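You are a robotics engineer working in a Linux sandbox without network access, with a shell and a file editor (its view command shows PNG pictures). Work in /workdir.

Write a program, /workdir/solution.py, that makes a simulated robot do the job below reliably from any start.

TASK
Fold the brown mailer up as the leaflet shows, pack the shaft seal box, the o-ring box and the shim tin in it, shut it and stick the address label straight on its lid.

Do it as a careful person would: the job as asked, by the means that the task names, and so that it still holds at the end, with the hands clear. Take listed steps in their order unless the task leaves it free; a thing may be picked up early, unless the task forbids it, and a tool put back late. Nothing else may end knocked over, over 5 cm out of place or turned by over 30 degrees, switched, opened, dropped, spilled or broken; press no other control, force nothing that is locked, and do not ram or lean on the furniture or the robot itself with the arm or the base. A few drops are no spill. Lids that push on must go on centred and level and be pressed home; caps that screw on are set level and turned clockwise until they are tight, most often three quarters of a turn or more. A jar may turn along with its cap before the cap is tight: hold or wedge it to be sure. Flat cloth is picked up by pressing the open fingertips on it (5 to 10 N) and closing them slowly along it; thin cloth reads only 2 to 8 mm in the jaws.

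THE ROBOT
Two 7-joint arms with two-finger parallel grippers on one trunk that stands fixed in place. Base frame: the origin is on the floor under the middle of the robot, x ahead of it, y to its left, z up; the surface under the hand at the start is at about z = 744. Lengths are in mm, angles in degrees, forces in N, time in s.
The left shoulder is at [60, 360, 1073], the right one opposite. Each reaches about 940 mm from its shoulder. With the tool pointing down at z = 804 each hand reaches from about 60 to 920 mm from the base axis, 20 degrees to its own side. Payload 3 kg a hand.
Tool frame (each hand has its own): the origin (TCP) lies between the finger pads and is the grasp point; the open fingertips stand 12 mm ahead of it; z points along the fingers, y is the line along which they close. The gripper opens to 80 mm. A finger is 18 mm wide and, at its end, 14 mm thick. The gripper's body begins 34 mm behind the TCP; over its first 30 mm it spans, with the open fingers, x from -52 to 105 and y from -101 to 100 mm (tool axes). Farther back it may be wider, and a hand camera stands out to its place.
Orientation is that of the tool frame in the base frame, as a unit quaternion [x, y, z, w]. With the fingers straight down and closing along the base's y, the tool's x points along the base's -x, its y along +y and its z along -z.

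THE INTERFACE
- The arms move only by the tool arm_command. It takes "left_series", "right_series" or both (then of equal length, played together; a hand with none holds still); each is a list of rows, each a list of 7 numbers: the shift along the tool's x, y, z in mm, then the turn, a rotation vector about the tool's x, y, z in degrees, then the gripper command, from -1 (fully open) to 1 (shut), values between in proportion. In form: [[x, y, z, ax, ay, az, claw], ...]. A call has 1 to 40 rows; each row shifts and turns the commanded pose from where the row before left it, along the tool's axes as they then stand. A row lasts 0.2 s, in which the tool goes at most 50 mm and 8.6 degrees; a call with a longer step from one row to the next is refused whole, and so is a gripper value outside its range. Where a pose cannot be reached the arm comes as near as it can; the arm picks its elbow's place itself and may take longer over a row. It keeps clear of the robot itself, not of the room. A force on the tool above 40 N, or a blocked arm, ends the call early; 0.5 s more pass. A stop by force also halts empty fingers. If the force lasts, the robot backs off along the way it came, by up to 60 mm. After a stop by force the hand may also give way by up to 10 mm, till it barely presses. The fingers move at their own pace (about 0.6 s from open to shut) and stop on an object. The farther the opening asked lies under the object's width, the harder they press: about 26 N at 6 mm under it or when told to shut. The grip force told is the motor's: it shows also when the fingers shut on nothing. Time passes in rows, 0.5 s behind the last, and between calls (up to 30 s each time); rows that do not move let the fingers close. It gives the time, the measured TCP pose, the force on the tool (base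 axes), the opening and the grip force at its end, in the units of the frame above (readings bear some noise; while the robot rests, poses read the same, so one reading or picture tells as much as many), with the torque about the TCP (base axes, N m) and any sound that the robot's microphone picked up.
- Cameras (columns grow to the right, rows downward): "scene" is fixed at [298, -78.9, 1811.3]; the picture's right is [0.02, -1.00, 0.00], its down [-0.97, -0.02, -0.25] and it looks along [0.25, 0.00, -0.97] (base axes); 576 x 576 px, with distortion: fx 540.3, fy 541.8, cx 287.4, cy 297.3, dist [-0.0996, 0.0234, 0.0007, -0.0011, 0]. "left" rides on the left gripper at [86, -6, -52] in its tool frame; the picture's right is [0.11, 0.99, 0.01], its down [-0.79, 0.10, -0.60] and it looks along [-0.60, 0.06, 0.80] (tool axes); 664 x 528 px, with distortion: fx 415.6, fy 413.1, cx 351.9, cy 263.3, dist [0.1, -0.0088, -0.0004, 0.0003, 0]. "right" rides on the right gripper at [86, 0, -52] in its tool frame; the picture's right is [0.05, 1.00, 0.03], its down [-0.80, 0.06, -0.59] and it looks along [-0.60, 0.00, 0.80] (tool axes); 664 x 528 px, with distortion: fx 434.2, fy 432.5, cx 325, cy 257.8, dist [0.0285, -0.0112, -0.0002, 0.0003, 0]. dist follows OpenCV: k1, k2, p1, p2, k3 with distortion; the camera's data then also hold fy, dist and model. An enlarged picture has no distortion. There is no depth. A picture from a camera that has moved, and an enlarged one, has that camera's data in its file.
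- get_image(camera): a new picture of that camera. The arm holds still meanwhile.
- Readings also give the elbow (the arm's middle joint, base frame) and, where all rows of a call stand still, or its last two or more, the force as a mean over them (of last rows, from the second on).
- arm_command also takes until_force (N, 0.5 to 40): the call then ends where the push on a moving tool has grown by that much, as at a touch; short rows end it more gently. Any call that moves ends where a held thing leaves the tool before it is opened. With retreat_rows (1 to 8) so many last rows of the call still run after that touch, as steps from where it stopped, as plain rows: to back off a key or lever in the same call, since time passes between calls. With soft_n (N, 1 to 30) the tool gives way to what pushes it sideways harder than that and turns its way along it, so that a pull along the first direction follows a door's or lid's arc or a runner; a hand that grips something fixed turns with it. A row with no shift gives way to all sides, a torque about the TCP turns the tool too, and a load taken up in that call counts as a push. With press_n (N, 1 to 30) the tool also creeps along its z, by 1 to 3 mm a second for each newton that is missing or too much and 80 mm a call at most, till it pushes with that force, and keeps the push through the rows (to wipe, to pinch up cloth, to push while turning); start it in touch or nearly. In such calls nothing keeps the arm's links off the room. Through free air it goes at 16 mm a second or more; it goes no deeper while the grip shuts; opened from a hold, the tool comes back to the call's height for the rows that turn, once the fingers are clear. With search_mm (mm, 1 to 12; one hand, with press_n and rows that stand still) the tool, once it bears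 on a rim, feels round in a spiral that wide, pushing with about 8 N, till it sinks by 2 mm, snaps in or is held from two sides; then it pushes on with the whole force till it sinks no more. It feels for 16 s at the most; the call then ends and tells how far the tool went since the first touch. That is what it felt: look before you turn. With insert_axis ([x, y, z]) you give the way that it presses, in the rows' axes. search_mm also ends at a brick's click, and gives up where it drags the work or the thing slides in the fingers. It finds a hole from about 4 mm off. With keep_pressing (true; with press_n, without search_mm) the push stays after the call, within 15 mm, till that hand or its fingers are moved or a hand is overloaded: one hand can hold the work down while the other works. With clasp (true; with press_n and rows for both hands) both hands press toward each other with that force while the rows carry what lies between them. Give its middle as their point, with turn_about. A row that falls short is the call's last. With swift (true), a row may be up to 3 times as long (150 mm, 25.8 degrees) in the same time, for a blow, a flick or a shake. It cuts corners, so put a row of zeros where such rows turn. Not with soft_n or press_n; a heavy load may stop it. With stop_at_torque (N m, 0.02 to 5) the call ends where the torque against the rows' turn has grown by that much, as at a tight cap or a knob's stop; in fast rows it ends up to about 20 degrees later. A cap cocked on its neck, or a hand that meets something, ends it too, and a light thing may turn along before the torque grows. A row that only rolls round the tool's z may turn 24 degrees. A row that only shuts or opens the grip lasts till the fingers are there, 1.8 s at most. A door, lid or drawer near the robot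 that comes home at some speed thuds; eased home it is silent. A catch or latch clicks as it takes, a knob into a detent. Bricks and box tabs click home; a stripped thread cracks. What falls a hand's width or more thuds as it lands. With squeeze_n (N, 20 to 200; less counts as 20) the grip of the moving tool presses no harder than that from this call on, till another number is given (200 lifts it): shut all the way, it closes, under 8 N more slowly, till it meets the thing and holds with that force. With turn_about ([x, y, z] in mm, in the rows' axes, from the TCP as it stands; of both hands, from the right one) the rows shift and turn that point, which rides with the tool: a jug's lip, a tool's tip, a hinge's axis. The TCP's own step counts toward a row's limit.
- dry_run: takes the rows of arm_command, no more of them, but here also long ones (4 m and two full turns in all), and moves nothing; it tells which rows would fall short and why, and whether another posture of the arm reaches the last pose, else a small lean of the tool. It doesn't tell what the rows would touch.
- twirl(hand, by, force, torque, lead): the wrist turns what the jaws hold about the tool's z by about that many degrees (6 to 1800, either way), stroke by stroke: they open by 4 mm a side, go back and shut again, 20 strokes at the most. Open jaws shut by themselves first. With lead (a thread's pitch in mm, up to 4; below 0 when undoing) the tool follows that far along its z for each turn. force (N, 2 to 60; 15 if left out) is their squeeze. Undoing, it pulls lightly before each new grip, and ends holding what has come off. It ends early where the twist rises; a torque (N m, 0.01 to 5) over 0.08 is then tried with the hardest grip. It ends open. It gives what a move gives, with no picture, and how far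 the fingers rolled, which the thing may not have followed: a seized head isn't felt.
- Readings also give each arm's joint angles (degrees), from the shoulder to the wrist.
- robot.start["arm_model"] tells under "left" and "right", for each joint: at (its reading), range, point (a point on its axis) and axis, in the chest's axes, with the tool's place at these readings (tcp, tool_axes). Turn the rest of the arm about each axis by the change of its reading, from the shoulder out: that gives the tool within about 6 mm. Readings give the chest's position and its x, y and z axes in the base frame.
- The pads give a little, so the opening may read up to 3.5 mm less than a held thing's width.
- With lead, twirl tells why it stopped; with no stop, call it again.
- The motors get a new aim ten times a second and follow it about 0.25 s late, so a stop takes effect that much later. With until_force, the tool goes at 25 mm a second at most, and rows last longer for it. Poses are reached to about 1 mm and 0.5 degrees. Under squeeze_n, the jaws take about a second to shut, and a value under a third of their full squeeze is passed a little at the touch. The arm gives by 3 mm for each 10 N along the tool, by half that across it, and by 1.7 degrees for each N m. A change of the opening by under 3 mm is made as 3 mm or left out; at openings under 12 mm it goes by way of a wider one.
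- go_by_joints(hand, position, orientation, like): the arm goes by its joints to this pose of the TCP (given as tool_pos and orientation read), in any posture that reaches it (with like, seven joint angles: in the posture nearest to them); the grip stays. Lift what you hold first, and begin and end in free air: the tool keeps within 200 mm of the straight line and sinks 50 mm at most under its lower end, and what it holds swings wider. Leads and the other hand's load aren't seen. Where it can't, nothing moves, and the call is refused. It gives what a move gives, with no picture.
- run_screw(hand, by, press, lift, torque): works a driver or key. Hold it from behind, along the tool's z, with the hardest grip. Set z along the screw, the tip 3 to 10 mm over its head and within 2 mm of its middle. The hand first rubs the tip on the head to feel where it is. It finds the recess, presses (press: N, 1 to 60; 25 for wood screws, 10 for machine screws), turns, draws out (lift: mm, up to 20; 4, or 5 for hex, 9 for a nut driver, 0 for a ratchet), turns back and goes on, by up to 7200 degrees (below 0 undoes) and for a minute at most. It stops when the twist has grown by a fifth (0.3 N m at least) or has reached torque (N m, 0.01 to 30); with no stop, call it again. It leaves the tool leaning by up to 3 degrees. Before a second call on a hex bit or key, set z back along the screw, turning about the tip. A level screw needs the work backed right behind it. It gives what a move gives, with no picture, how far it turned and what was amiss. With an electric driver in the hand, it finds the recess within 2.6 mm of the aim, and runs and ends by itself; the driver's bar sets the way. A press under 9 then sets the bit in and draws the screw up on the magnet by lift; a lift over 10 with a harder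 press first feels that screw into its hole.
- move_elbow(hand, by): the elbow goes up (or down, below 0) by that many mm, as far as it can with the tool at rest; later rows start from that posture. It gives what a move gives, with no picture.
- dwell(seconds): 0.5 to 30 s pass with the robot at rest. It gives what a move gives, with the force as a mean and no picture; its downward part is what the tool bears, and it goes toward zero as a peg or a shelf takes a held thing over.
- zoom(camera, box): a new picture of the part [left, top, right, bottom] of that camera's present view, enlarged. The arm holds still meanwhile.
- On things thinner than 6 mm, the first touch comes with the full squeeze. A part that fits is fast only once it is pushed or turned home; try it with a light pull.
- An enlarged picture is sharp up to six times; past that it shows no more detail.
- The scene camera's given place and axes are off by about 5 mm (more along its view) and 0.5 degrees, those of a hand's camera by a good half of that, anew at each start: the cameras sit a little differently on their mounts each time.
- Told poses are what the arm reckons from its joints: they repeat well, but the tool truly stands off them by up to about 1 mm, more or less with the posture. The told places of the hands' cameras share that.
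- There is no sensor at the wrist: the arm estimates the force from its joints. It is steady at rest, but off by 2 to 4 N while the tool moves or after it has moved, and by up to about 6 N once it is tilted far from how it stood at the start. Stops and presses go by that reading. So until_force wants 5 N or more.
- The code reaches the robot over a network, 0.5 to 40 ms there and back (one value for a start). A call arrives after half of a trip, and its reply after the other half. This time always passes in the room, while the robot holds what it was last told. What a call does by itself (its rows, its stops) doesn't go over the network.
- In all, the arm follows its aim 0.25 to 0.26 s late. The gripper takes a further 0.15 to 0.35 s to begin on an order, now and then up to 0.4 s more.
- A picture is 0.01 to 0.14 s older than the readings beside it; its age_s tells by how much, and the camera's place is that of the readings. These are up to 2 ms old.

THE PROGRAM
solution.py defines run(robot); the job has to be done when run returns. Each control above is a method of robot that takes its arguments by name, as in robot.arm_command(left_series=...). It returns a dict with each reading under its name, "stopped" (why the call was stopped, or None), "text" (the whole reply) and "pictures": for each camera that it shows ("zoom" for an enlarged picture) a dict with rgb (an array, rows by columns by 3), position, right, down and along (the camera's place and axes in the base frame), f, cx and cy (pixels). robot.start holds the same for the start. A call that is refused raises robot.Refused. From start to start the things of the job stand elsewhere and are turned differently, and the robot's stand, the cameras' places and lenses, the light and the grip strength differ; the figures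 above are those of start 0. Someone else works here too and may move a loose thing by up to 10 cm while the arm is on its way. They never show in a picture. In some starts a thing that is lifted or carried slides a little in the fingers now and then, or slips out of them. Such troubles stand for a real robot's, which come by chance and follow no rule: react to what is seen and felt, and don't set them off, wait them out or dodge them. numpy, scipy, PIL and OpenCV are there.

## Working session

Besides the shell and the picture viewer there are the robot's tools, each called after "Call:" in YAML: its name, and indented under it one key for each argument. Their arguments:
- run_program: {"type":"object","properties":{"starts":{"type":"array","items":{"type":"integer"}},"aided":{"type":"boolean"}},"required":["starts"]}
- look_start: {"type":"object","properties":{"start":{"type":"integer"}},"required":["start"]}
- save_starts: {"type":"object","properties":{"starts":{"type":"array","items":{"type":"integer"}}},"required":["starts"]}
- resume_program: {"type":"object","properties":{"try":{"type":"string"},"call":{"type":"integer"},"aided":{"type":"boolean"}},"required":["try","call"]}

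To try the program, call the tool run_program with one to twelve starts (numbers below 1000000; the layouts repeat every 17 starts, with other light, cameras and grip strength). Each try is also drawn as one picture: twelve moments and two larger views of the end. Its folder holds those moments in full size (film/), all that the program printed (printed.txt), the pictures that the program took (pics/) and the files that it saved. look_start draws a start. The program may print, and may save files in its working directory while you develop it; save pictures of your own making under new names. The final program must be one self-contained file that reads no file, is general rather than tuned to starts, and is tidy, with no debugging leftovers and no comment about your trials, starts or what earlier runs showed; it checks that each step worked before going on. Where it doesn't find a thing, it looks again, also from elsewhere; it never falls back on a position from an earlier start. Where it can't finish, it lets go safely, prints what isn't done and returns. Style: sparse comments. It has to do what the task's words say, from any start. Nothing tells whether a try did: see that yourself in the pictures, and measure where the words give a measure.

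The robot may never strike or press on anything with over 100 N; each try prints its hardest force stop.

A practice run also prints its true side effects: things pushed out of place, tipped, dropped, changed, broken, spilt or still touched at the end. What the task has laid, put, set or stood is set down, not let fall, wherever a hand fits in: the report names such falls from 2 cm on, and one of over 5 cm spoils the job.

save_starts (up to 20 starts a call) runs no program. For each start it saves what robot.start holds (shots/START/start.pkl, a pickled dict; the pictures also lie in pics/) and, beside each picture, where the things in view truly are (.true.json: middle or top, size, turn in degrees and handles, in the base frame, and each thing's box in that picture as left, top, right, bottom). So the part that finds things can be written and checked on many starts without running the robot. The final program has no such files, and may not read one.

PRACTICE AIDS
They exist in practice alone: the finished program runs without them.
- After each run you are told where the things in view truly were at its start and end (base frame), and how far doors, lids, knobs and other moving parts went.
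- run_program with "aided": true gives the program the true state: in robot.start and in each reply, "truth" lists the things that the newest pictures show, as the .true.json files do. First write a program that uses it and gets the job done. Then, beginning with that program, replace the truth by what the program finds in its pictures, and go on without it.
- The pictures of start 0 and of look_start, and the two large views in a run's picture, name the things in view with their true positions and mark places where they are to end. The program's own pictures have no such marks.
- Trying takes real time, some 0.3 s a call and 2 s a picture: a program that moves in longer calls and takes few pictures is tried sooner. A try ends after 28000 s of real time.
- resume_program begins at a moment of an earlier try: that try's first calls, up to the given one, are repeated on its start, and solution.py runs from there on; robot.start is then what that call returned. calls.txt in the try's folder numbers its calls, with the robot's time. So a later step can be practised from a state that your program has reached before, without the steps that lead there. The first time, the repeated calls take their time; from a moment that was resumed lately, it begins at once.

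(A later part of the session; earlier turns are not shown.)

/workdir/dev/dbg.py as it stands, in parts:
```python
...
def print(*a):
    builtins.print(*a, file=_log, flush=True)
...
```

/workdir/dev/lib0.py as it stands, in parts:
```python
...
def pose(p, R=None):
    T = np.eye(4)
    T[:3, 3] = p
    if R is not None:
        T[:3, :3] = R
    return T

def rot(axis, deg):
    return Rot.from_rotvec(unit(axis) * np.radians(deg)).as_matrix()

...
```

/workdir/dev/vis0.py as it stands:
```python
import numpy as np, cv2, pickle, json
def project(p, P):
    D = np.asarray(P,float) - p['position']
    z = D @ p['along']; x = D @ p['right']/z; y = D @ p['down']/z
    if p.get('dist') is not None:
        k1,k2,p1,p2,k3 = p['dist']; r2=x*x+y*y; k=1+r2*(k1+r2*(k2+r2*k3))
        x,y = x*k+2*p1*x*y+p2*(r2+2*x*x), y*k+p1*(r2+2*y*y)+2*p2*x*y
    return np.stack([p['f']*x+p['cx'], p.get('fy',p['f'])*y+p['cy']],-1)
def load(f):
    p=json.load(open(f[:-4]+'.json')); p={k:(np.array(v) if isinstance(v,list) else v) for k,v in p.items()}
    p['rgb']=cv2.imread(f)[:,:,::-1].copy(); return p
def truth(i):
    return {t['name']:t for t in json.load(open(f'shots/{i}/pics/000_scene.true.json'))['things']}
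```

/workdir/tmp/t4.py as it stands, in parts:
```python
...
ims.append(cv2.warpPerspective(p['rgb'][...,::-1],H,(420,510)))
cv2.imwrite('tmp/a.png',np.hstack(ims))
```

Call:
run_program:
  starts: [0,1,2,3,4,5,6,7,8]
  aided: true

```text
start 0: the program ran to its end; ended at 58 s after 33 calls; force stops 0; side effects: none; picture: runs/066_start0/film.png
truly, at the start (base frame, mm): brown mailer middle [491.0, -153.0, 746.0], turned -80.0 degrees; shaft seal box middle [556.0, 132.0, 754.0], turned -136.0 degrees; brown mailer inside top [495.0, -152.0, 747.0], turned -80.0 degrees; o-ring box middle [678.0, 228.0, 753.0], turned -42.0 degrees; shim tin middle [584.0, 208.0, 752.0], turned -35.0 degrees; address label middle [621.0, -365.0, 819.0], turned -129.0 degrees; brown mailer right outer wall middle [513.0, -276.0, 746.0], turned to -0.0 degrees (shut 90.0, open 0.0); brown mailer right wall top middle [519.0, -310.0, 746.0], turned to 0.0 degrees (shut 90.0, open 0.0); brown mailer right inner wall middle [525.0, -344.0, 746.0], turned to 0.0 degrees (shut 90.0, open 0.0); brown mailer right front ear middle [424.0, -283.0, 746.0], turned to -0.0 degrees (shut 90.0, open 0.0); brown mailer right back ear middle [599.0, -251.0, 746.0], turned to 0.0 degrees (shut 90.0, open 0.0); brown mailer front wall middle [402.0, -169.0, 746.0], turned to 0.0 degrees (shut 90.0, open 0.0); brown mailer back wall middle [580.0, -136.0, 746.0], turned to -0.0 degrees (shut 90.0, open 0.0); label feeder middle [653.0, -391.0, 782.0], turned -129.0 degrees; brown mailer right lid wing middle [687.0, -224.0, 746.0], turned to 0.0 degrees (shut 90.0, open 0.0); brown mailer lid middle [667.0, -121.0, 746.0], turned to -0.0 degrees (shut 90.0, open 0.0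)
truly, at the end (base frame, mm): brown mailer middle [491.0, -153.0, 746.0], turned -80.0 degrees; shaft seal box middle [556.0, 132.0, 754.0], turned -136.0 degrees; brown mailer inside top [495.0, -152.0, 747.0], turned -80.0 degrees; o-ring box middle [678.0, 228.0, 753.0], turned -42.0 degrees; shim tin middle [584.0, 208.0, 752.0], turned -35.0 degrees; address label middle [621.0, -365.0, 819.0], turned -129.0 degrees; brown mailer front wall middle [402.0, -169.0, 746.0], turned to 0.0 degrees (shut 90.0, open 0.0); brown mailer back wall middle [580.0, -137.0, 746.0], turned to -0.0 degrees (shut 90.0, open 0.0); brown mailer right outer wall middle [513.0, -276.0, 746.0], turned to 0.0 degrees (shut 90.0, open 0.0); brown mailer left outer wall middle [468.0, -30.0, 746.0], turned to 0.0 degrees (shut 90.0, open 0.0); brown mailer right front ear middle [424.0, -283.0, 746.0], turned to 0.0 degrees (shut 90.0, open 0.0); brown mailer left front ear middle [382.0, -55.0, 746.0], turned to 0.0 degrees (shut 90.0, open 0.0); brown mailer right back ear middle [599.0, -251.0, 746.0], turned to 0.0 degrees (shut 90.0, open 0.0); brown mailer left back ear middle [558.0, -23.0, 746.0], turned to 0.0 degrees (shut 90.0, open 0.0); brown mailer right wall top middle [519.0, -310.0, 746.0], turned to -0.0 degrees (shut 90.0, open 0.0); brown mailer left wall top middle [462.0, 4.0, 746.0], turned to -0.0 degrees (shut 90.0, open 0.0)
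truly, parts that move: brown mailer right outer wall turns from 90 (shut) to 0 (open) degrees: -0 at the start, -0 to -0 on the way, 0 at the end; brown mailer right wall top turns from 90 (shut) to 0 (open) degrees: 0 at the start, 0 to 0 on the way, -0 at the end; brown mailer right inner wall turns from 90 (shut) to 0 (open) degrees: 0 at the start, 0 to 0 on the way, -0 at the end; brown mailer right front ear turns from 90 (shut) to 0 (open) degrees: -0 at the start, -0 to -0 on the way, 0 at the end; brown mailer right back ear turns from 90 (shut) to 0 (open) degrees: 0 at the start, 0 to 0 on the way, 0 at the end; brown mailer front wall turns from 90 (shut) to 0 (open) degrees: 0 at the start, 0 to 0 on the way, 0 at the end; brown mailer back wall turns from 90 (shut) to 0 (open) degrees: -0 at the start, -0 to -0 on the way, -0 at the end; brown mailer right lid wing turns from 90 (shut) to 0 (open) degrees: 0 at the start, 0 to 0 on the way, 0 at the end

start 1: the program ran to its end; ended at 27 s after 18 calls; force stops 1, the hardest at 40 N; side effects: the hand isn't clear of so mailer; picture: runs/066_start1/film.png
truly, at the start (base frame, mm): brown mailer middle [491.0, 109.0, 738.0], turned -174.0 degrees; shaft seal box middle [460.0, 314.0, 746.0], turned 170.0 degrees; brown mailer inside top [492.0, 105.0, 740.0], turned -174.0 degrees; o-ring box middle [638.0, 330.0, 746.0], turned -61.0 degrees; shim tin middle [386.0, 312.0, 746.0], turned -145.0 degrees; address label middle [342.0, -312.0, 812.0], turned -103.0 degrees; brown mailer left lid wing middle [615.0, -59.0, 738.0], turned to 0.0 degrees (shut 90.0, open 0.0); brown mailer left back ear middle [616.0, 33.0, 738.0], turned to 0.0 degrees (shut 90.0, open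 0.0); brown mailer lid middle [511.0, -70.0, 738.0], turned to -0.0 degrees (shut 90.0, open 0.0); brown mailer back wall middle [501.0, 19.0, 738.0], turned to -0.0 degrees (shut 90.0, open 0.0); brown mailer tuck flap middle [520.0, -154.0, 738.0], turned to -0.0 degrees (shut 90.0, open 0.0); brown mailer left outer wall middle [615.0, 122.0, 738.0], turned to -0.0 degrees (shut 90.0, open 0.0); brown mailer left wall top middle [650.0, 126.0, 738.0], turned to 0.0 degrees (shut 90.0, open 0.0); mailer leaflet middle [875.0, -53.0, 870.0], turned -98.0 degrees; brown mailer left inner wall middle [684.0, 130.0, 738.0], turned to 0.0 degrees (shut 90.0, open 0.0); brown mailer right lid wing middle [406.0, -82.0, 738.0], turned to 0.0 degrees (shut 90.0, open 0.0)
truly, at the end (base frame, mm): brown mailer middle [491.0, 109.0, 739.0], turned -174.0 degrees; shaft seal box middle [460.0, 314.0, 746.0], turned 170.0 degrees; brown mailer inside top [492.0, 105.0, 740.0], turned -174.0 degrees; o-ring box middle [638.0, 330.0, 746.0], turned -61.0 degrees; shim tin middle [386.0, 312.0, 746.0], turned -145.0 degrees; address label middle [342.0, -312.0, 812.0], turned -103.0 degrees; brown mailer front wall middle [481.0, 198.0, 739.0], turned to 0.0 degrees (shut 90.0, open 0.0); brown mailer back wall middle [501.0, 19.0, 738.0], turned to -0.0 degrees (shut 90.0, open 0.0); brown mailer left outer wall middle [615.0, 122.0, 739.0], turned to 0.0 degrees (shut 90.0, open 0.0); brown mailer right outer wall middle [367.0, 95.0, 739.0], turned to 0.0 degrees (shut 90.0, open 0.0); brown mailer left front ear middle [597.0, 210.0, 739.0], turned to 0.0 degrees (shut 90.0, open 0.0); brown mailer right front ear middle [366.0, 185.0, 739.0], turned to 0.0 degrees (shut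 90.0, open 0.0); brown mailer left back ear middle [616.0, 33.0, 739.0], turned to 0.0 degrees (shut 90.0, open 0.0); brown mailer right back ear middle [385.0, 7.0, 739.0], turned to 0.0 degrees (shut 90.0, open 0.0); brown mailer left wall top middle [650.0, 126.0, 739.0], turned to -0.0 degrees (shut 90.0, open 0.0); brown mailer right wall top middle [332.0, 91.0, 739.0], turned to -0.0 degrees (shut 90.0, open 0.0)
truly, parts that move: brown mailer left lid wing turns from 90 (shut) to 0 (open) degrees: 0 at the start, 0 to 0 on the way, 0 at the end; brown mailer left back ear turns from 90 (shut) to 0 (open) degrees: 0 at the start, 0 to 0 on the way, 0 at the end; brown mailer lid turns from 90 (shut) to 0 (open) degrees: -0 at the start, -0 to -0 on the way, -0 at the end; brown mailer back wall turns from 90 (shut) to 0 (open) degrees: -0 at the start, -0 to -0 on the way, -0 at the end; brown mailer tuck flap turns from 90 (shut) to 0 (open) degrees: -0 at the start, -0 to -0 on the way, -0 at the end; brown mailer left outer wall turns from 90 (shut) to 0 (open) degrees: -0 at the start, -0 to -0 on the way, 0 at the end; brown mailer left wall top turns from 90 (shut) to 0 (open) degrees: 0 at the start, 0 to 0 on the way, -0 at the end; brown mailer left inner wall turns from 90 (shut) to 0 (open) degrees: 0 at the start, 0 to 0 on the way, 0 at the end

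start 2: the program ran to its end; ended at 56 s after 33 calls; force stops 0; side effects: none; picture: runs/066_start2/film.png
truly, at the start (base frame, mm): brown mailer middle [507.0, 47.0, 738.0], turned -101.0 degrees; shaft seal box middle [405.0, 345.0, 746.0], turned -42.0 degrees; brown mailer inside top [511.0, 46.0, 739.0], turned -101.0 degrees; o-ring box middle [531.0, 398.0, 745.0], turned -133.0 degrees; shim tin middle [661.0, 313.0, 745.0], turned 175.0 degrees; address label middle [680.0, -230.0, 811.0], turned -50.0 degrees; label feeder middle [711.0, -204.0, 774.0], turned -50.0 degrees; brown mailer right lid wing middle [663.0, -91.0, 738.0], turned to 0.0 degrees (shut 90.0, open 0.0); brown mailer right back ear middle [572.0, -85.0, 738.0], turned to 0.0 degrees (shut 90.0, open 0.0); brown mailer lid middle [683.0, 12.0, 738.0], turned to -0.0 degrees (shut 90.0, open 0.0); brown mailer back wall middle [596.0, 29.0, 738.0], turned to -0.0 degrees (shut 90.0, open 0.0); brown mailer tuck flap middle [766.0, -4.0, 738.0], turned to -0.0 degrees (shut 90.0, open 0.0); brown mailer right outer wall middle [483.0, -76.0, 738.0], turned to -0.0 degrees (shut 90.0, open 0.0); brown mailer right wall top middle [476.0, -110.0, 738.0], turned to 0.0 degrees (shut 90.0, open 0.0); brown mailer right inner wall middle [469.0, -144.0, 738.0], turned to 0.0 degrees (shut 90.0, open 0.0); brown mailer left inner wall middle [544.0, 237.0, 738.0], turned to 0.0 degrees (shut 90.0, open 0.0)
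truly, at the end (base frame, mm): brown mailer middle [507.0, 46.0, 738.0], turned -101.0 degrees; shaft seal box middle [405.0, 345.0, 746.0], turned -42.0 degrees; brown mailer inside top [511.0, 46.0, 739.0], turned -101.0 degrees; o-ring box middle [531.0, 398.0, 745.0], turned -133.0 degrees; shim tin middle [661.0, 313.0, 745.0], turned 175.0 degrees; address label middle [680.0, -230.0, 811.0], turned -50.0 degrees; brown mailer front wall middle [418.0, 64.0, 738.0], turned to 0.0 degrees (shut 90.0, open 0.0); brown mailer back wall middle [596.0, 29.0, 738.0], turned to -0.0 degrees (shut 90.0, open 0.0); brown mailer left outer wall middle [531.0, 169.0, 738.0], turned to 0.0 degrees (shut 90.0, open 0.0); brown mailer right outer wall middle [483.0, -76.0, 738.0], turned to 0.0 degrees (shut 90.0, open 0.0); brown mailer left front ear middle [442.0, 178.0, 738.0], turned to 0.0 degrees (shut 90.0, open 0.0); brown mailer left back ear middle [617.0, 143.0, 738.0], turned to 0.0 degrees (shut 90.0, open 0.0); brown mailer right front ear middle [397.0, -50.0, 738.0], turned to 0.0 degrees (shut 90.0, open 0.0); brown mailer right back ear middle [572.0, -85.0, 738.0], turned to 0.0 degrees (shut 90.0, open 0.0); brown mailer left wall top middle [538.0, 203.0, 738.0], turned to -0.0 degrees (shut 90.0, open 0.0); brown mailer right wall top middle [476.0, -110.0, 738.0], turned to -0.0 degrees (shut 90.0, open 0.0)
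truly, parts that move: brown mailer right lid wing turns from 90 (shut) to 0 (open) degrees: 0 at the start, 0 to 0 on the way, 0 at the end; brown mailer right back ear turns from 90 (shut) to 0 (open) degrees: 0 at the start, 0 to 0 on the way, 0 at the end; brown mailer lid turns from 90 (shut) to 0 (open) degrees: -0 at the start, -0 to -0 on the way, 0 at the end; brown mailer back wall turns from 90 (shut) to 0 (open) degrees: -0 at the start, -0 to -0 on the way, -0 at the end; brown mailer tuck flap turns from 90 (shut) to 0 (open) degrees: -0 at the start, -0 to -0 on the way, -0 at the end; brown mailer right outer wall turns from 90 (shut) to 0 (open) degrees: -0 at the start, -0 to -0 on the way, 0 at the end; brown mailer right wall top turns from 90 (shut) to 0 (open) degrees: 0 at the start, 0 to 0 on the way, -0 at the end; brown mailer right inner wall turns from 90 (shut) to 0 (open) degrees: 0 at the start, 0 to 0 on the way, -0 at the end

start 3: the program ran to its end; ended at 59 s after 33 calls; force stops 0; side effects: none; picture: runs/066_start3/film.png
truly, at the start (base frame, mm): brown mailer middle [557.0, -10.0, 749.0], turned 43.0 degrees; shaft seal box middle [350.0, 300.0, 757.0], turned 125.0 degrees; brown mailer inside top [555.0, -7.0, 751.0], turned 43.0 degrees; o-ring box middle [479.0, 342.0, 757.0], turned 1.0 degrees; shim tin middle [562.0, 287.0, 757.0], turned 91.0 degrees; brown mailer left outer wall middle [466.0, -95.0, 749.0], turned to -0.0 degrees (shut 90.0, open 0.0); brown mailer left wall top middle [440.0, -119.0, 749.0], turned to 0.0 degrees (shut 90.0, open 0.0); brown mailer left back ear middle [412.0, -23.0, 749.0], turned to 0.0 degrees (shut 90.0, open 0.0); brown mailer left inner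 wall middle [415.0, -142.0, 749.0], turned to 0.0 degrees (shut 90.0, open 0.0); brown mailer left front ear middle [533.0, -154.0, 749.0], turned to -0.0 degrees (shut 90.0, open 0.0); brown mailer back wall middle [496.0, 57.0, 749.0], turned to -0.0 degrees (shut 90.0, open 0.0); brown mailer front wall middle [619.0, -76.0, 749.0], turned to 0.0 degrees (shut 90.0, open 0.0); brown mailer left lid wing middle [358.0, 51.0, 749.0], turned to 0.0 degrees (shut 90.0, open 0.0); brown mailer lid middle [436.0, 122.0, 749.0], turned to -0.0 degrees (shut 90.0, open 0.0); brown mailer tuck flap middle [378.0, 184.0, 749.0], turned to -0.0 degrees (shut 90.0, open 0.0); brown mailer right lid wing middle [513.0, 194.0, 749.0], turned to 0.0 degrees (shut 90.0, open 0.0)
truly, at the end (base frame, mm): brown mailer middle [558.0, -10.0, 749.0], turned 43.0 degrees; shaft seal box middle [350.0, 300.0, 757.0], turned 125.0 degrees; brown mailer inside top [555.0, -7.0, 751.0], turned 43.0 degrees; o-ring box middle [479.0, 342.0, 757.0], turned 1.0 degrees; shim tin middle [562.0, 287.0, 757.0], turned 91.0 degrees; address label middle [513.0, -346.0, 823.0], turned -117.0 degrees; brown mailer back wall middle [496.0, 57.0, 749.0], turned to -0.0 degrees (shut 90.0, open 0.0); brown mailer front wall middle [619.0, -76.0, 749.0], turned to 0.0 degrees (shut 90.0, open 0.0); brown mailer left outer wall middle [466.0, -95.0, 749.0], turned to 0.0 degrees (shut 90.0, open 0.0); brown mailer right outer wall middle [650.0, 75.0, 749.0], turned to 0.0 degrees (shut 90.0, open 0.0); brown mailer left back ear middle [412.0, -23.0, 749.0], turned to 0.0 degrees (shut 90.0, open 0.0); brown mailer left front ear middle [533.0, -154.0, 749.0], turned to 0.0 degrees (shut 90.0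, open 0.0); brown mailer right back ear middle [583.0, 135.0, 749.0], turned to 0.0 degrees (shut 90.0, open 0.0); brown mailer right front ear middle [704.0, 4.0, 749.0], turned to 0.0 degrees (shut 90.0, open 0.0); brown mailer left wall top middle [440.0, -118.0, 749.0], turned to -0.0 degrees (shut 90.0, open 0.0); brown mailer right wall top middle [675.0, 99.0, 749.0], turned to -0.0 degrees (shut 90.0, open 0.0)
truly, parts that move: brown mailer left outer wall turns from 90 (shut) to 0 (open) degrees: -0 at the start, -0 to -0 on the way, 0 at the end; brown mailer left wall top turns from 90 (shut) to 0 (open) degrees: 0 at the start, 0 to 0 on the way, -0 at the end; brown mailer left back ear turns from 90 (shut) to 0 (open) degrees: 0 at the start, 0 to 0 on the way, 0 at the end; brown mailer left inner wall turns from 90 (shut) to 0 (open) degrees: 0 at the start, 0 to 0 on the way, -0 at the end; brown mailer left front ear turns from 90 (shut) to 0 (open) degrees: -0 at the start, -0 to -0 on the way, 0 at the end; brown mailer back wall turns from 90 (shut) to 0 (open) degrees: -0 at the start, -0 to -0 on the way, -0 at the end; brown mailer front wall turns from 90 (shut) to 0 (open) degrees: 0 at the start, 0 to 0 on the way, 0 at the end; brown mailer left lid wing turns from 90 (shut) to 0 (open) degrees: 0 at the start, 0 to 0 on the way, 0 at the end

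start 4: the program ran to its end; ended at 55 s after 33 calls; force stops 0; side effects: none; picture: runs/066_start4/film.png
truly, at the start (base frame, mm): brown mailer middle [380.0, -17.0, 735.0], turned -104.0 degrees; shaft seal box middle [433.0, 348.0, 743.0], turned 133.0 degrees; brown mailer inside top [384.0, -18.0, 737.0], turned -104.0 degrees; o-ring box middle [620.0, 299.0, 742.0], turned 139.0 degrees; shim tin middle [624.0, 193.0, 743.0], turned 170.0 degrees; address label middle [527.0, -319.0, 809.0], turned -120.0 degrees; brown mailer right lid wing middle [529.0, -162.0, 735.0], turned to 0.0 degrees (shut 90.0, open 0.0); brown mailer lid middle [554.0, -60.0, 735.0], turned to -0.0 degrees (shut 90.0, open 0.0); brown mailer back wall middle [468.0, -39.0, 735.0], turned to -0.0 degrees (shut 90.0, open 0.0); brown mailer right back ear middle [438.0, -151.0, 735.0], turned to 0.0 degrees (shut 90.0, open 0.0); brown mailer tuck flap middle [637.0, -81.0, 735.0], turned to -0.0 degrees (shut 90.0, open 0.0); brown mailer left lid wing middle [580.0, 42.0, 735.0], turned to 0.0 degrees (shut 90.0, open 0.0); label feeder middle [562.0, -339.0, 771.0], turned -120.0 degrees; brown mailer right outer wall middle [350.0, -138.0, 735.0], turned to -0.0 degrees (shut 90.0, open 0.0); brown mailer left back ear middle [494.0, 74.0, 735.0], turned to 0.0 degrees (shut 90.0, open 0.0); brown mailer left inner wall middle [427.0, 172.0, 735.0], turned to 0.0 degrees (shut 90.0, open 0.0)
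truly, at the end (base frame, mm): brown mailer middle [380.0, -17.0, 735.0], turned -104.0 degrees; shaft seal box middle [433.0, 348.0, 743.0], turned 133.0 degrees; brown mailer inside top [383.0, -18.0, 737.0], turned -104.0 degrees; o-ring box middle [620.0, 299.0, 742.0], turned 139.0 degrees; shim tin middle [624.0, 193.0, 743.0], turned 170.0 degrees; address label middle [527.0, -319.0, 809.0], turned -120.0 degrees; brown mailer back wall middle [468.0, -38.0, 735.0], turned to -0.0 degrees (shut 90.0, open 0.0); brown mailer front wall middle [292.0, 5.0, 735.0], turned to 0.0 degrees (shut 90.0, open 0.0); brown mailer left outer wall middle [410.0, 105.0, 735.0], turned to 0.0 degrees (shut 90.0, open 0.0); brown mailer right outer wall middle [349.0, -138.0, 735.0], turned to 0.0 degrees (shut 90.0, open 0.0); brown mailer left back ear middle [494.0, 75.0, 735.0], turned to 0.0 degrees (shut 90.0, open 0.0); brown mailer right back ear middle [438.0, -151.0, 735.0], turned to 0.0 degrees (shut 90.0, open 0.0); brown mailer left front ear middle [321.0, 118.0, 735.0], turned to 0.0 degrees (shut 90.0, open 0.0); brown mailer right front ear middle [265.0, -108.0, 735.0], turned to 0.0 degrees (shut 90.0, open 0.0); brown mailer left wall top middle [418.0, 139.0, 735.0], turned to -0.0 degrees (shut 90.0, open 0.0); brown mailer right wall top middle [341.0, -172.0, 735.0], turned to -0.0 degrees (shut 90.0, open 0.0)
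truly, parts that move: brown mailer right lid wing turns from 90 (shut) to 0 (open) degrees: 0 at the start, 0 to 0 on the way, 0 at the end; brown mailer lid turns from 90 (shut) to 0 (open) degrees: -0 at the start, -0 to -0 on the way, 0 at the end; brown mailer back wall turns from 90 (shut) to 0 (open) degrees: -0 at the start, -0 to -0 on the way, -0 at the end; brown mailer right back ear turns from 90 (shut) to 0 (open) degrees: 0 at the start, 0 to 0 on the way, 0 at the end; brown mailer tuck flap turns from 90 (shut) to 0 (open) degrees: -0 at the start, -0 to -0 on the way, -0 at the end; brown mailer left lid wing turns from 90 (shut) to 0 (open) degrees: 0 at the start, 0 to 0 on the way, 0 at the end; brown mailer right outer wall turns from 90 (shut) to 0 (open) degrees: -0 at the start, -0 to -0 on the way, 0 at the end; brown mailer left back ear turns from 90 (shut) to 0 (open) degrees: 0 at the start, 0 to 0 on the way, 0 at the end

start 5: the program ran to its end; ended at 56 s after 33 calls; force stops 0; side effects: none; picture: runs/066_start5/film.png
truly, at the start (base frame, mm): brown mailer middle [452.0, -5.0, 744.0], turned -112.0 degrees; shaft seal box middle [406.0, 226.0, 751.0], turned -11.0 degrees; brown mailer inside top [456.0, -6.0, 745.0], turned -112.0 degrees; o-ring box middle [679.0, 152.0, 751.0], turned -105.0 degrees; shim tin middle [357.0, 166.0, 751.0], turned 19.0 degrees; address label middle [581.0, -270.0, 817.0], turned -96.0 degrees; brown mailer right back ear middle [491.0, -146.0, 744.0], turned to 0.0 degrees (shut 90.0, open 0.0); brown mailer right lid wing middle [579.0, -170.0, 744.0], turned to 0.0 degrees (shut 90.0, open 0.0); label feeder middle [621.0, -275.0, 780.0], turned -96.0 degrees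; brown mailer right outer wall middle [405.0, -120.0, 744.0], turned to -0.0 degrees (shut 90.0, open 0.0); brown mailer right wall top middle [392.0, -153.0, 744.0], turned to 0.0 degrees (shut 90.0, open 0.0); brown mailer right inner wall middle [379.0, -184.0, 744.0], turned to 0.0 degrees (shut 90.0, open 0.0); brown mailer back wall middle [536.0, -39.0, 744.0], turned to -0.0 degrees (shut 90.0, open 0.0); brown mailer lid middle [618.0, -73.0, 744.0], turned to -0.0 degrees (shut 90.0, open 0.0); brown mailer left inner wall middle [526.0, 175.0, 744.0], turned to 0.0 degrees (shut 90.0, open 0.0); brown mailer right front ear middle [326.0, -78.0, 744.0], turned to -0.0 degrees (shut 90.0, open 0.0)
truly, at the end (base frame, mm): brown mailer middle [452.0, -5.0, 744.0], turned -112.0 degrees; shaft seal box middle [406.0, 226.0, 751.0], turned -11.0 degrees; brown mailer inside top [456.0, -6.0, 745.0], turned -112.0 degrees; o-ring box middle [679.0, 152.0, 751.0], turned -105.0 degrees; shim tin middle [357.0, 166.0, 751.0], turned 19.0 degrees; address label middle [581.0, -270.0, 817.0], turned -96.0 degrees; brown mailer front wall middle [369.0, 30.0, 744.0], turned to 0.0 degrees (shut 90.0, open 0.0); brown mailer back wall middle [536.0, -39.0, 744.0], turned to -0.0 degrees (shut 90.0, open 0.0); brown mailer right outer wall middle [405.0, -120.0, 744.0], turned to 0.0 degrees (shut 90.0, open 0.0); brown mailer left outer wall middle [500.0, 111.0, 744.0], turned to 0.0 degrees (shut 90.0, open 0.0); brown mailer right back ear middle [491.0, -146.0, 744.0], turned to 0.0 degrees (shut 90.0, open 0.0); brown mailer right front ear middle [326.0, -78.0, 744.0], turned to 0.0 degrees (shut 90.0, open 0.0); brown mailer left back ear middle [579.0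, 69.0, 744.0], turned to 0.0 degrees (shut 90.0, open 0.0); brown mailer left front ear middle [414.0, 137.0, 744.0], turned to 0.0 degrees (shut 90.0, open 0.0); brown mailer right wall top middle [392.0, -153.0, 744.0], turned to -0.0 degrees (shut 90.0, open 0.0); brown mailer left wall top middle [513.0, 143.0, 744.0], turned to -0.0 degrees (shut 90.0, open 0.0)
truly, parts that move: brown mailer right back ear turns from 90 (shut) to 0 (open) degrees: 0 at the start, 0 to 0 on the way, 0 at the end; brown mailer right lid wing turns from 90 (shut) to 0 (open) degrees: 0 at the start, 0 to 0 on the way, 0 at the end; brown mailer right outer wall turns from 90 (shut) to 0 (open) degrees: -0 at the start, -0 to -0 on the way, 0 at the end; brown mailer right wall top turns from 90 (shut) to 0 (open) degrees: 0 at the start, 0 to 0 on the way, -0 at the end; brown mailer right inner wall turns from 90 (shut) to 0 (open) degrees: 0 at the start, 0 to 0 on the way, -0 at the end; brown mailer back wall turns from 90 (shut) to 0 (open) degrees: -0 at the start, -0 to -0 on the way, -0 at the end; brown mailer lid turns from 90 (shut) to 0 (open) degrees: -0 at the start, -0 to -0 on the way, 0 at the end; brown mailer left inner wall turns from 90 (shut) to 0 (open) degrees: 0 at the start, 0 to 0 on the way, 0 at the end

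start 6: the program ran to its end; ended at 56 s after 33 calls; force stops 0; side effects: none; picture: runs/066_start6/film.png
truly, at the start (base frame, mm): brown mailer middle [525.0, -54.0, 751.0], turned -77.0 degrees; shaft seal box middle [713.0, 213.0, 759.0], turned -62.0 degrees; brown mailer inside top [529.0, -53.0, 753.0], turned -77.0 degrees; o-ring box middle [592.0, 296.0, 758.0], turned 131.0 degrees; shim tin middle [374.0, 262.0, 758.0], turned -72.0 degrees; address label middle [678.0, -276.0, 825.0], turned -94.0 degrees; brown mailer left inner wall middle [481.0, 135.0, 751.0], turned to 0.0 degrees (shut 90.0, open 0.0); label feeder middle [718.0, -278.0, 787.0], turned -94.0 degrees; brown mailer left back ear middle [586.0, 80.0, 751.0], turned to 0.0 degrees (shut 90.0, open 0.0); brown mailer left wall top middle [489.0, 102.0, 751.0], turned to 0.0 degrees (shut 90.0, open 0.0); brown mailer left lid wing middle [677.0, 90.0, 751.0], turned to 0.0 degrees (shut 90.0, open 0.0); brown mailer right back ear middle [639.0, -146.0, 751.0], turned to 0.0 degrees (shut 90.0, open 0.0); brown mailer right wall top middle [562.0, -209.0, 751.0], turned to 0.0 degrees (shut 90.0, open 0.0); brown mailer right outer wall middle [554.0, -175.0, 751.0], turned to -0.0 degrees (shut 90.0, open 0.0); brown mailer right inner wall middle [570.0, -243.0, 751.0], turned to 0.0 degrees (shut 90.0, open 0.0); brown mailer left outer wall middle [497.0, 68.0, 751.0], turned to -0.0 degrees (shut 90.0, open 0.0)
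truly, at the end (base frame, mm): brown mailer middle [526.0, -54.0, 751.0], turned -77.0 degrees; shaft seal box middle [713.0, 213.0, 759.0], turned -62.0 degrees; brown mailer inside top [530.0, -53.0, 753.0], turned -77.0 degrees; o-ring box middle [592.0, 296.0, 758.0], turned 131.0 degrees; shim tin middle [374.0, 262.0, 758.0], turned -72.0 degrees; address label middle [678.0, -276.0, 825.0], turned -94.0 degrees; brown mailer front wall middle [438.0, -75.0, 751.0], turned to 0.0 degrees (shut 90.0, open 0.0); brown mailer back wall middle [614.0, -33.0, 751.0], turned to -0.0 degrees (shut 90.0, open 0.0); brown mailer left outer wall middle [497.0, 68.0, 751.0], turned to 0.0 degrees (shut 90.0, open 0.0); brown mailer right outer wall middle [554.0, -176.0, 751.0], turned to 0.0 degrees (shut 90.0, open 0.0); brown mailer left front ear middle [412.0, 39.0, 751.0], turned to 0.0 degrees (shut 90.0, open 0.0); brown mailer right front ear middle [466.0, -187.0, 751.0], turned to 0.0 degrees (shut 90.0, open 0.0); brown mailer left back ear middle [586.0, 80.0, 751.0], turned to 0.0 degrees (shut 90.0, open 0.0); brown mailer right back ear middle [639.0, -147.0, 751.0], turned to 0.0 degrees (shut 90.0, open 0.0); brown mailer left wall top middle [489.0, 102.0, 751.0], turned to -0.0 degrees (shut 90.0, open 0.0); brown mailer right wall top middle [562.0, -209.0, 751.0], turned to -0.0 degrees (shut 90.0, open 0.0)
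truly, parts that move: brown mailer left inner wall turns from 90 (shut) to 0 (open) degrees: 0 at the start, 0 to 0 on the way, 0 at the end; brown mailer left back ear turns from 90 (shut) to 0 (open) degrees: 0 at the start, 0 to 0 on the way, 0 at the end; brown mailer left wall top turns from 90 (shut) to 0 (open) degrees: 0 at the start, 0 to 0 on the way, -0 at the end; brown mailer left lid wing turns from 90 (shut) to 0 (open) degrees: 0 at the start, 0 to 0 on the way, 0 at the end; brown mailer right back ear turns from 90 (shut) to 0 (open) degrees: 0 at the start, 0 to 0 on the way, 0 at the end; brown mailer right wall top turns from 90 (shut) to 0 (open) degrees: 0 at the start, 0 to 0 on the way, -0 at the end; brown mailer right outer wall turns from 90 (shut) to 0 (open) degrees: -0 at the start, -0 to -0 on the way, 0 at the end; brown mailer right inner wall turns from 90 (shut) to 0 (open) degrees: 0 at the start, 0 to 0 on the way, -0 at the end

start 7: the program ran to its end; ended at 57 s after 33 calls; force stops 0; side effects: none; picture: runs/066_start7/film.png
truly, at the start (base frame, mm): brown mailer middle [514.0, 74.0, 741.0], turned -38.0 degrees; shaft seal box middle [426.0, 507.0, 748.0], turned 66.0 degrees; brown mailer inside top [516.0, 77.0, 743.0], turned -38.0 degrees; o-ring box middle [595.0, 405.0, 749.0], turned 22.0 degrees; shim tin middle [422.0, 332.0, 749.0], turned -151.0 degrees; address label middle [715.0, -159.0, 815.0], turned -78.0 degrees; brown mailer left lid wing middle [542.0, 281.0, 741.0], turned to 0.0 degrees (shut 90.0, open 0.0); brown mailer left back ear middle [478.0, 216.0, 741.0], turned to 0.0 degrees (shut 90.0, open 0.0); brown mailer front wall middle [458.0, 3.0, 741.0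], turned to 0.0 degrees (shut 90.0, open 0.0); brown mailer tuck flap middle [677.0, 282.0, 741.0], turned to -0.0 degrees (shut 90.0, open 0.0); brown mailer left front ear middle [367.0, 76.0, 741.0], turned to -0.0 degrees (shut 90.0, open 0.0); brown mailer lid middle [625.0, 215.0, 741.0], turned to -0.0 degrees (shut 90.0, open 0.0); brown mailer right front ear middle [550.0, -68.0, 741.0], turned to -0.0 degrees (shut 90.0, open 0.0); brown mailer left inner wall middle [361.0, 194.0, 741.0], turned to 0.0 degrees (shut 90.0, open 0.0); brown mailer left wall top middle [388.0, 173.0, 741.0], turned to 0.0 degrees (shut 90.0, open 0.0); brown mailer left outer wall middle [416.0, 151.0, 741.0], turned to -0.0 degrees (shut 90.0, open 0.0)
truly, at the end (base frame, mm): brown mailer middle [515.0, 74.0, 741.0], turned -38.0 degrees; shaft seal box middle [426.0, 507.0, 748.0], turned 66.0 degrees; brown mailer inside top [517.0, 78.0, 743.0], turned -38.0 degrees; o-ring box middle [595.0, 405.0, 749.0], turned 22.0 degrees; shim tin middle [422.0, 332.0, 749.0], turned -151.0 degrees; address label middle [715.0, -159.0, 815.0], turned -78.0 degrees; brown mailer front wall middle [459.0, 3.0, 741.0], turned to 0.0 degrees (shut 90.0, open 0.0); brown mailer back wall middle [571.0, 146.0, 741.0], turned to -0.0 degrees (shut 90.0, open 0.0); brown mailer left outer wall middle [416.0, 152.0, 741.0], turned to 0.0 degrees (shut 90.0, open 0.0); brown mailer right outer wall middle [613.0, -3.0, 741.0], turned to 0.0 degrees (shut 90.0, open 0.0); brown mailer left front ear middle [368.0, 76.0, 741.0], turned to 0.0 degrees (shut 90.0, open 0.0); brown mailer left back ear middle [478.0, 216.0, 741.0], turned to 0.0 degrees (shut 90.0, open 0.0); brown mailer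 right front ear middle [551.0, -67.0, 741.0], turned to 0.0 degrees (shut 90.0, open 0.0); brown mailer right back ear middle [661.0, 73.0, 741.0], turned to 0.0 degrees (shut 90.0, open 0.0); brown mailer left wall top middle [389.0, 173.0, 741.0], turned to -0.0 degrees (shut 90.0, open 0.0); brown mailer right wall top middle [640.0, -24.0, 741.0], turned to -0.0 degrees (shut 90.0, open 0.0)
truly, parts that move: brown mailer left lid wing turns from 90 (shut) to 0 (open) degrees: 0 at the start, 0 to 0 on the way, 0 at the end; brown mailer left back ear turns from 90 (shut) to 0 (open) degrees: 0 at the start, 0 to 0 on the way, 0 at the end; brown mailer front wall turns from 90 (shut) to 0 (open) degrees: 0 at the start, 0 to 0 on the way, 0 at the end; brown mailer tuck flap turns from 90 (shut) to 0 (open) degrees: -0 at the start, -0 to -0 on the way, -0 at the end; brown mailer left front ear turns from 90 (shut) to 0 (open) degrees: -0 at the start, -0 to -0 on the way, 0 at the end; brown mailer lid turns from 90 (shut) to 0 (open) degrees: -0 at the start, -0 to -0 on the way, 0 at the end; brown mailer right front ear turns from 90 (shut) to 0 (open) degrees: -0 at the start, -0 to -0 on the way, 0 at the end; brown mailer left inner wall turns from 90 (shut) to 0 (open) degrees: 0 at the start, 0 to 0 on the way, 0 at the end

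start 8: the program ran to its end; ended at 57 s after 33 calls; force stops 0; side effects: none; picture: runs/066_start8/film.png
truly, at the start (base frame, mm): brown mailer middle [427.0, 191.0, 745.0], turned -91.0 degrees; shaft seal box middle [556.0, 434.0, 752.0], turned 62.0 degrees; brown mailer inside top [431.0, 191.0, 746.0], turned -91.0 degrees; o-ring box middle [361.0, 470.0, 751.0], turned 55.0 degrees; shim tin middle [445.0, 505.0, 752.0], turned -96.0 degrees; address label middle [456.0, -200.0, 818.0], turned -78.0 degrees; brown mailer left inner wall middle [428.0, 385.0, 745.0], turned to 0.0 degrees (shut 90.0, open 0.0); brown mailer right lid wing middle [606.0, 83.0, 745.0], turned to 0.0 degrees (shut 90.0, open 0.0); brown mailer right back ear middle [515.0, 74.0, 745.0], turned to 0.0 degrees (shut 90.0, open 0.0); brown mailer left wall top middle [428.0, 350.0, 745.0], turned to 0.0 degrees (shut 90.0, open 0.0); brown mailer left outer wall middle [428.0, 316.0, 745.0], turned to -0.0 degrees (shut 90.0, open 0.0); label feeder middle [496.0, -191.0, 781.0], turned -78.0 degrees; brown mailer right wall top middle [425.0, 31.0, 745.0], turned to 0.0 degrees (shut 90.0, open 0.0); brown mailer right inner wall middle [425.0, -4.0, 745.0], turned to 0.0 degrees (shut 90.0, open 0.0); brown mailer lid middle [606.0, 189.0, 745.0], turned to -0.0 degrees (shut 90.0, open 0.0); brown mailer right outer wall middle [425.0, 66.0, 745.0], turned to -0.0 degrees (shut 90.0, open 0.0)
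truly, at the end (base frame, mm): brown mailer middle [427.0, 191.0, 745.0], turned -91.0 degrees; shaft seal box middle [556.0, 434.0, 752.0], turned 62.0 degrees; brown mailer inside top [431.0, 191.0, 746.0], turned -91.0 degrees; o-ring box middle [361.0, 470.0, 751.0], turned 55.0 degrees; shim tin middle [445.0, 505.0, 752.0], turned -96.0 degrees; address label middle [456.0, -200.0, 818.0], turned -78.0 degrees; brown mailer back wall middle [517.0, 190.0, 745.0], turned to 0.0 degrees (shut 90.0, open 0.0); brown mailer front wall middle [336.0, 192.0, 745.0], turned to 0.0 degrees (shut 90.0, open 0.0); brown mailer right outer wall middle [425.0, 66.0, 745.0], turned to 0.0 degrees (shut 90.0, open 0.0); brown mailer left outer wall middle [428.0, 316.0, 745.0], turned to 0.0 degrees (shut 90.0, open 0.0); brown mailer right back ear middle [515.0, 74.0, 745.0], turned to 0.0 degrees (shut 90.0, open 0.0); brown mailer left back ear middle [517.0, 306.0, 745.0], turned to 0.0 degrees (shut 90.0, open 0.0); brown mailer right front ear middle [336.0, 76.0, 745.0], turned to 0.0 degrees (shut 90.0, open 0.0); brown mailer left front ear middle [339.0, 308.0, 745.0], turned to 0.0 degrees (shut 90.0, open 0.0); brown mailer right wall top middle [425.0, 31.0, 745.0], turned to -0.0 degrees (shut 90.0, open 0.0); brown mailer left wall top middle [428.0, 351.0, 745.0], turned to -0.0 degrees (shut 90.0, open 0.0)
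truly, parts that move: brown mailer left inner wall turns from 90 (shut) to 0 (open) degrees: 0 at the start, 0 to 0 on the way, 0 at the end; brown mailer right lid wing turns from 90 (shut) to 0 (open) degrees: 0 at the start, 0 to 0 on the way, 0 at the end; brown mailer right back ear turns from 90 (shut) to 0 (open) degrees: 0 at the start, 0 to 0 on the way, 0 at the end; brown mailer left wall top turns from 90 (shut) to 0 (open) degrees: 0 at the start, 0 to 0 on the way, -0 at the end; brown mailer left outer wall turns from 90 (shut) to 0 (open) degrees: -0 at the start, -0 to -0 on the way, 0 at the end; brown mailer right wall top turns from 90 (shut) to 0 (open) degrees: 0 at the start, 0 to 0 on the way, -0 at the end; brown mailer right inner wall turns from 90 (shut) to 0 (open) degrees: 0 at the start, 0 to 0 on the way, -0 at the end; brown mailer lid turns from 90 (shut) to 0 (open) degrees: -0 at the start, -0 to -0 on the way, 0 at the end
```

```bash
cd /workdir && head -3 runs/066_start0/log.txt | cut -c1-400; grep -h -A1 STOP runs/066_start1/log.txt; grep -B3 STOP runs/066_start1/log.txt | head -3;  for i in 0 2 3 4; do grep -h '^touch' runs/066_start$i/log.txt | cut -c1-52 | tr '\n' ' '; echo; done; cat > tmp/t6.py <<'E'
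import sys,glob; sys.path.insert(0,'dev')
from vis0 import *
ims=[]
for i in (0,2,3,4,5,6,7,8):
    o=pickle.load(open(f'runs/066_start{i}/out.pkl','rb')); p=o['pics'][0][1]
    Y,X=np.meshgrid(np.arange(800,-700,-3.75),np.arange(1200,100,-3.75))
    uv=project(p,np.stack([X,Y,0*X+742],-1)).astype(np.float32)
    im=cv2.remap(p['rgb'],uv[...,0],uv[...,1],cv2.INTER_LINEAR)[...,::-1].copy(); cv2.putText(im,str(i),(4,20),0,.7,(0,0,255),2); ims.append(im)
cv2.imwrite('tmp/a.png',np.vstack([np.hstack(ims[:4]),np.hstack(ims[4:])]))
E
python3 tmp/t6.py
```

```text
   q [ -14  -36  -50  139  -29   69 -117] [ -14  -36  -50  138  -29   69 -117]
scene ['pictures', 'stopped', 'taken', 'text', 'truth']
scene ['2.16 times; it has an f, cx and cy of its own', 'pictures', 'stopped', 'text', 'truth']
STOP stopped in row 4 (left hand): the force on the tool passed its limit at 40 N (the readings are from after the stop); the commanded pose is now the measured one
chest position: [0.1, -0.0, 1073.1]
chest axes: [[1.0, 0.0, 0.0], [0.0, 1.0, 0.0], [0.0, 0.0, 1.0]]
stopped in row 8 (left hand): the force on the tool changed by as much as was asked; the commanded pose now lies on the row's line, as far along as the tool got
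touch 747.4000239732937 [-0.2  0.2  1.2] 746.0 about touch 747.3000479465395 [-1.4  1.9  6.4] touch 747.6000240070341 [-2.7  0.6  0.4] 746.0 bout  touch 747.8000480143082 [-4.6 -0.3  8.6] 
touch 740.0000239732938 [-0.3  0.9 -0.5] 738.0 about touch 739.7000480144044 [-2.9  3.6  7.4] touch 739.3001200356506 [0.8 0.2 0.4] 738.0 bout the touch 739.3 [-1.2 -0.1  7.7] 
touch 752.0000240071781 [-1.4  2.1  1.9] 749.0  abou touch 751.8002160615775 [-1.6  0.7  7.5] touch 751.00012003469 [-0.1  0.3  0.1] 749.0 about t touch 750.9004801344377 [-0.5 -0.9  7.7] 
touch 736.9000480140201 [-1.   0.   0.6] 735.0  abou touch 736.9000240071781 [-2.7  1.6  8.6] touch 736.4002400696202 [ 0.   0.6 -0.3] 735.0 about touch 736.40012003469 [-3.8 -2.6  8.5] 
```

View /workdir/tmp/a.png

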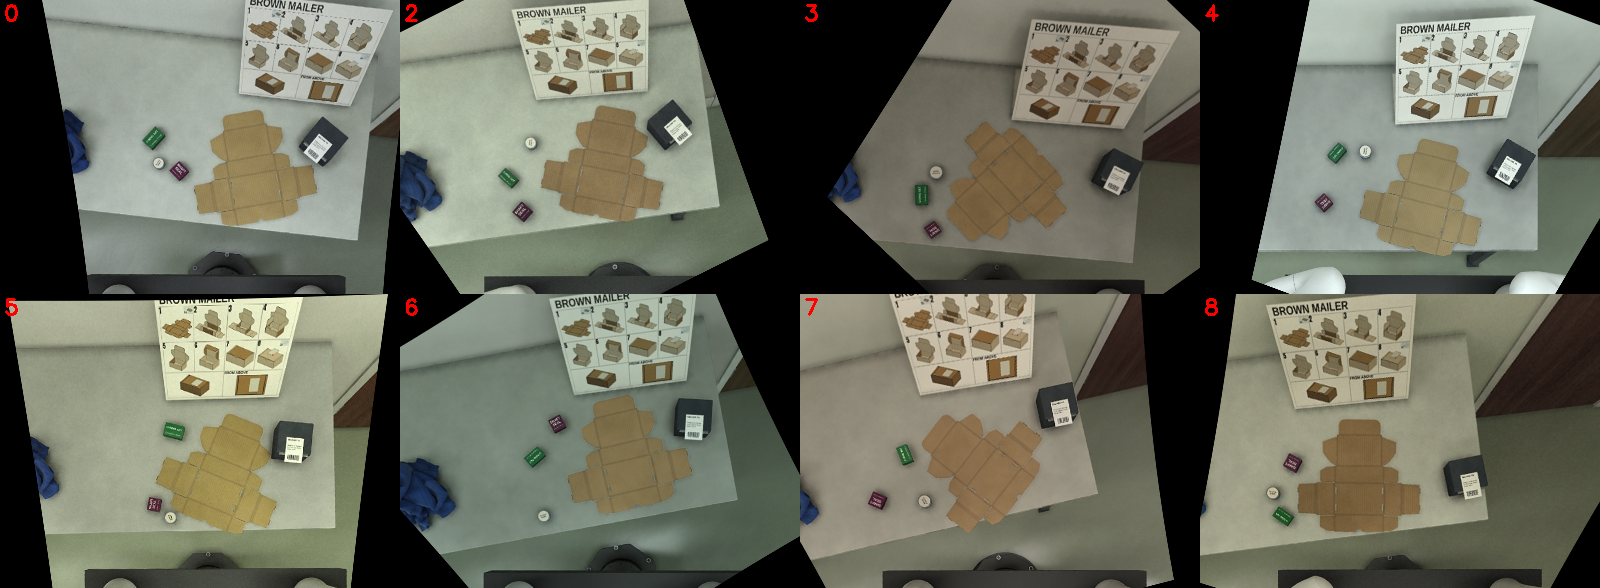

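```bash
cd /workdir && cat > tmp/t7.py <<'E'
import sys,glob; sys.path.insert(0,'dev')
from vis0 import *; from lib0 import *
np.set_printoptions(precision=2)
for i in (0,2,3,4,5,6,7,8):
    o=pickle.load(open(f'runs/066_start{i}/out.pkl','rb')); T=o['truth']; m=T['brown mailer']; M=pose(m['centre'],rot([0,0,1],m['yaw'])); out=str(i)
    def col(p,P):
        uv=np.round(project(p,P)).astype(int); h,w=p['rgb'].shape[:2]; uv=uv[(uv>=0).all(1)&(uv[:,0]<w)&(uv[:,1]<h-(130 if w>h else 0))]
        c=np.median(p['rgb'][uv[:,1],uv[:,0]],0)+6; return '%3d %+.2f %+.2f'%(c[1],np.log(c[0]/c[2]),np.log(c[0]/c[1]))
    g=np.array([(x,y,1.5,1) for x in range(-70,71,10) for y in range(-100,250,10)])@M.T
    t=np.array([(s*x,y,0,1) for s in(1,-1) for x in (160,170,180) for y in list(range(80,230,10))+[-80,-90]])@M.T
    for k in (0,1,4,5,8):
        p=o['pics'][k][1]; out+=' | %s / %s'%(col(p,t[:,:3]),col(p,g[:,:3]))
    print(out)
    p=o['pics'][0][1]
    print('     ',' | '.join(col(p,np.array([(x,y,T[n]['size'][2]/2) for x in range(-r,r,3) for y in range(-r,r,3)])+T[n]['centre']) for n,r in (('shaft seal box',16),('o-ring box',16),('shim tin',14),('address label',22),('label feeder',45)) if n in T))
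print({k:v for k,v in o['pics'][1][1].items() if k!='rgb'}); print({k:v for k,v in o['pics'][4][1].items() if k!='rgb'})
E
python3 tmp/t7.py
```

```text
0 | 184 +0.00 -0.05 / 138 +0.51 +0.12 | 175 +0.00 -0.05 / 130 +0.51 +0.12 | 161 +0.07 -0.08 / 124 +0.60 +0.12 | 190 +0.05 -0.08 / 144 +0.58 +0.11 | 164 +0.00 -0.02 / 123 +0.43 +0.13
       49 +0.18 +0.55 | 102 -0.31 -0.77 | 213 +0.05 -0.01 | 226 -0.01 -0.03 |  62 -0.16 -0.10
2 | 185 +0.05 -0.06 / 122 +0.50 +0.15 | 191 +0.06 -0.06 / 125 +0.50 +0.15 | 127 +0.01 -0.04 /  94 +0.50 +0.17 | 138 +0.02 -0.04 /  93 +0.48 +0.15 | 152 +0.10 +0.01 /  99 +0.53 +0.21
       74 +0.13 +0.18 |  99 -0.16 -0.64 | 227 +0.10 -0.02 | 232 +0.05 -0.04 |  64 -0.08 -0.08
3 | 117 +0.14 +0.03 / 102 +0.61 +0.20 | 110 +0.15 +0.03 /  93 +0.60 +0.21 | 102 +0.16 -0.01 /  94 +0.61 +0.16 | 115 +0.14 -0.03 /  96 +0.61 +0.15 | 112 +0.11 -0.05 /  98 +0.59 +0.13
       47 +0.28 +0.44 |  76 -0.15 -0.69 | 151 +0.18 +0.06 | 180 +0.12 +0.04 |  48 -0.04 -0.06
4 | 169 -0.02 -0.06 / 140 +0.40 +0.08 | 165 -0.02 -0.06 / 136 +0.41 +0.09 | 165 +0.03 +0.01 / 141 +0.48 +0.19 | 169 +0.04 +0.02 / 141 +0.47 +0.18 | 154 +0.00 -0.07 / 129 +0.49 +0.11
       59 +0.15 +0.29 | 102 -0.34 -0.73 | 199 +0.03 -0.03 | 236 -0.01 -0.05 |  68 -0.17 -0.13
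5 | 173 +0.11 -0.04 / 148 +0.65 +0.11 | 166 +0.11 -0.04 / 142 +0.66 +0.11 | 137 +0.07 +0.03 / 123 +0.55 +0.19 | 162 +0.05 +0.03 / 138 +0.54 +0.19 | 154 +0.12 +0.06 / 134 +0.63 +0.20
       57 +0.35 +0.50 | 115 -0.14 -0.76 | 215 +0.17 -0.02 | 246 +0.10 -0.02 |  78 -0.03 -0.09
6 | 130 -0.00 -0.10 / 118 +0.48 +0.12 | 128 +0.00 -0.10 / 115 +0.49 +0.11 | 112 +0.04 -0.06 / 113 +0.57 +0.16 | 125 +0.03 -0.06 / 116 +0.56 +0.16 | 111 +0.04 -0.01 / 103 +0.57 +0.23
       68 +0.13 +0.19 |  95 -0.34 -0.86 | 185 +0.05 -0.04 | 215 -0.02 -0.09 |  55 -0.20 -0.18
7 | 144 +0.16 +0.04 / 117 +0.56 +0.22 | 143 +0.16 +0.04 / 114 +0.57 +0.23 | 134 +0.30 +0.14 / 111 +0.75 +0.31 | 146 +0.30 +0.14 / 120 +0.75 +0.31 | 167 +0.10 +0.01 / 134 +0.56 +0.18
       54 +0.32 +0.55 | 101 -0.10 -0.70 | 175 +0.18 +0.05 | 203 +0.11 +0.02 |  62 +0.00 -0.03
8 | 162 +0.16 +0.01 / 102 +0.64 +0.22 | 151 +0.16 +0.00 /  94 +0.65 +0.22 | 163 +0.02 -0.05 / 103 +0.44 +0.13 | 158 +0.03 -0.06 / 103 +0.43 +0.13 | 133 +0.06 -0.02 /  81 +0.50 +0.15
       42 +0.30 +0.61 |  86 -0.18 -0.87 | 116 +0.15 +0.01 | 203 +0.15 +0.01 |  58 -0.04 -0.07
{'position': array([ 196.4,  165.2, 1814.1]), 'right': array([-0.34, -0.94,  0.  ]), 'down': array([-0.9 ,  0.32, -0.29]), 'along': array([ 0.27, -0.1 , -0.96]), 'f': 1163.0, 'cx': 417.7, 'cy': 210.2, 'age_s': 0.115}
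{'position': array([ 417.1,  192. , 1122.5]), 'right': array([-0.02,  1.  ,  0.02]), 'down': array([0.98, 0.01, 0.17]), 'along': array([ 0.17,  0.02, -0.98]), 'f': 451.2, 'cx': 333.4, 'cy': 265.1, 'fy': 452.1, 'dist': array([ 0.1 , -0.01,  0.  ,  0.  ,  0.  ]), 'model': 'radial', 'age_s': 0.092}
```

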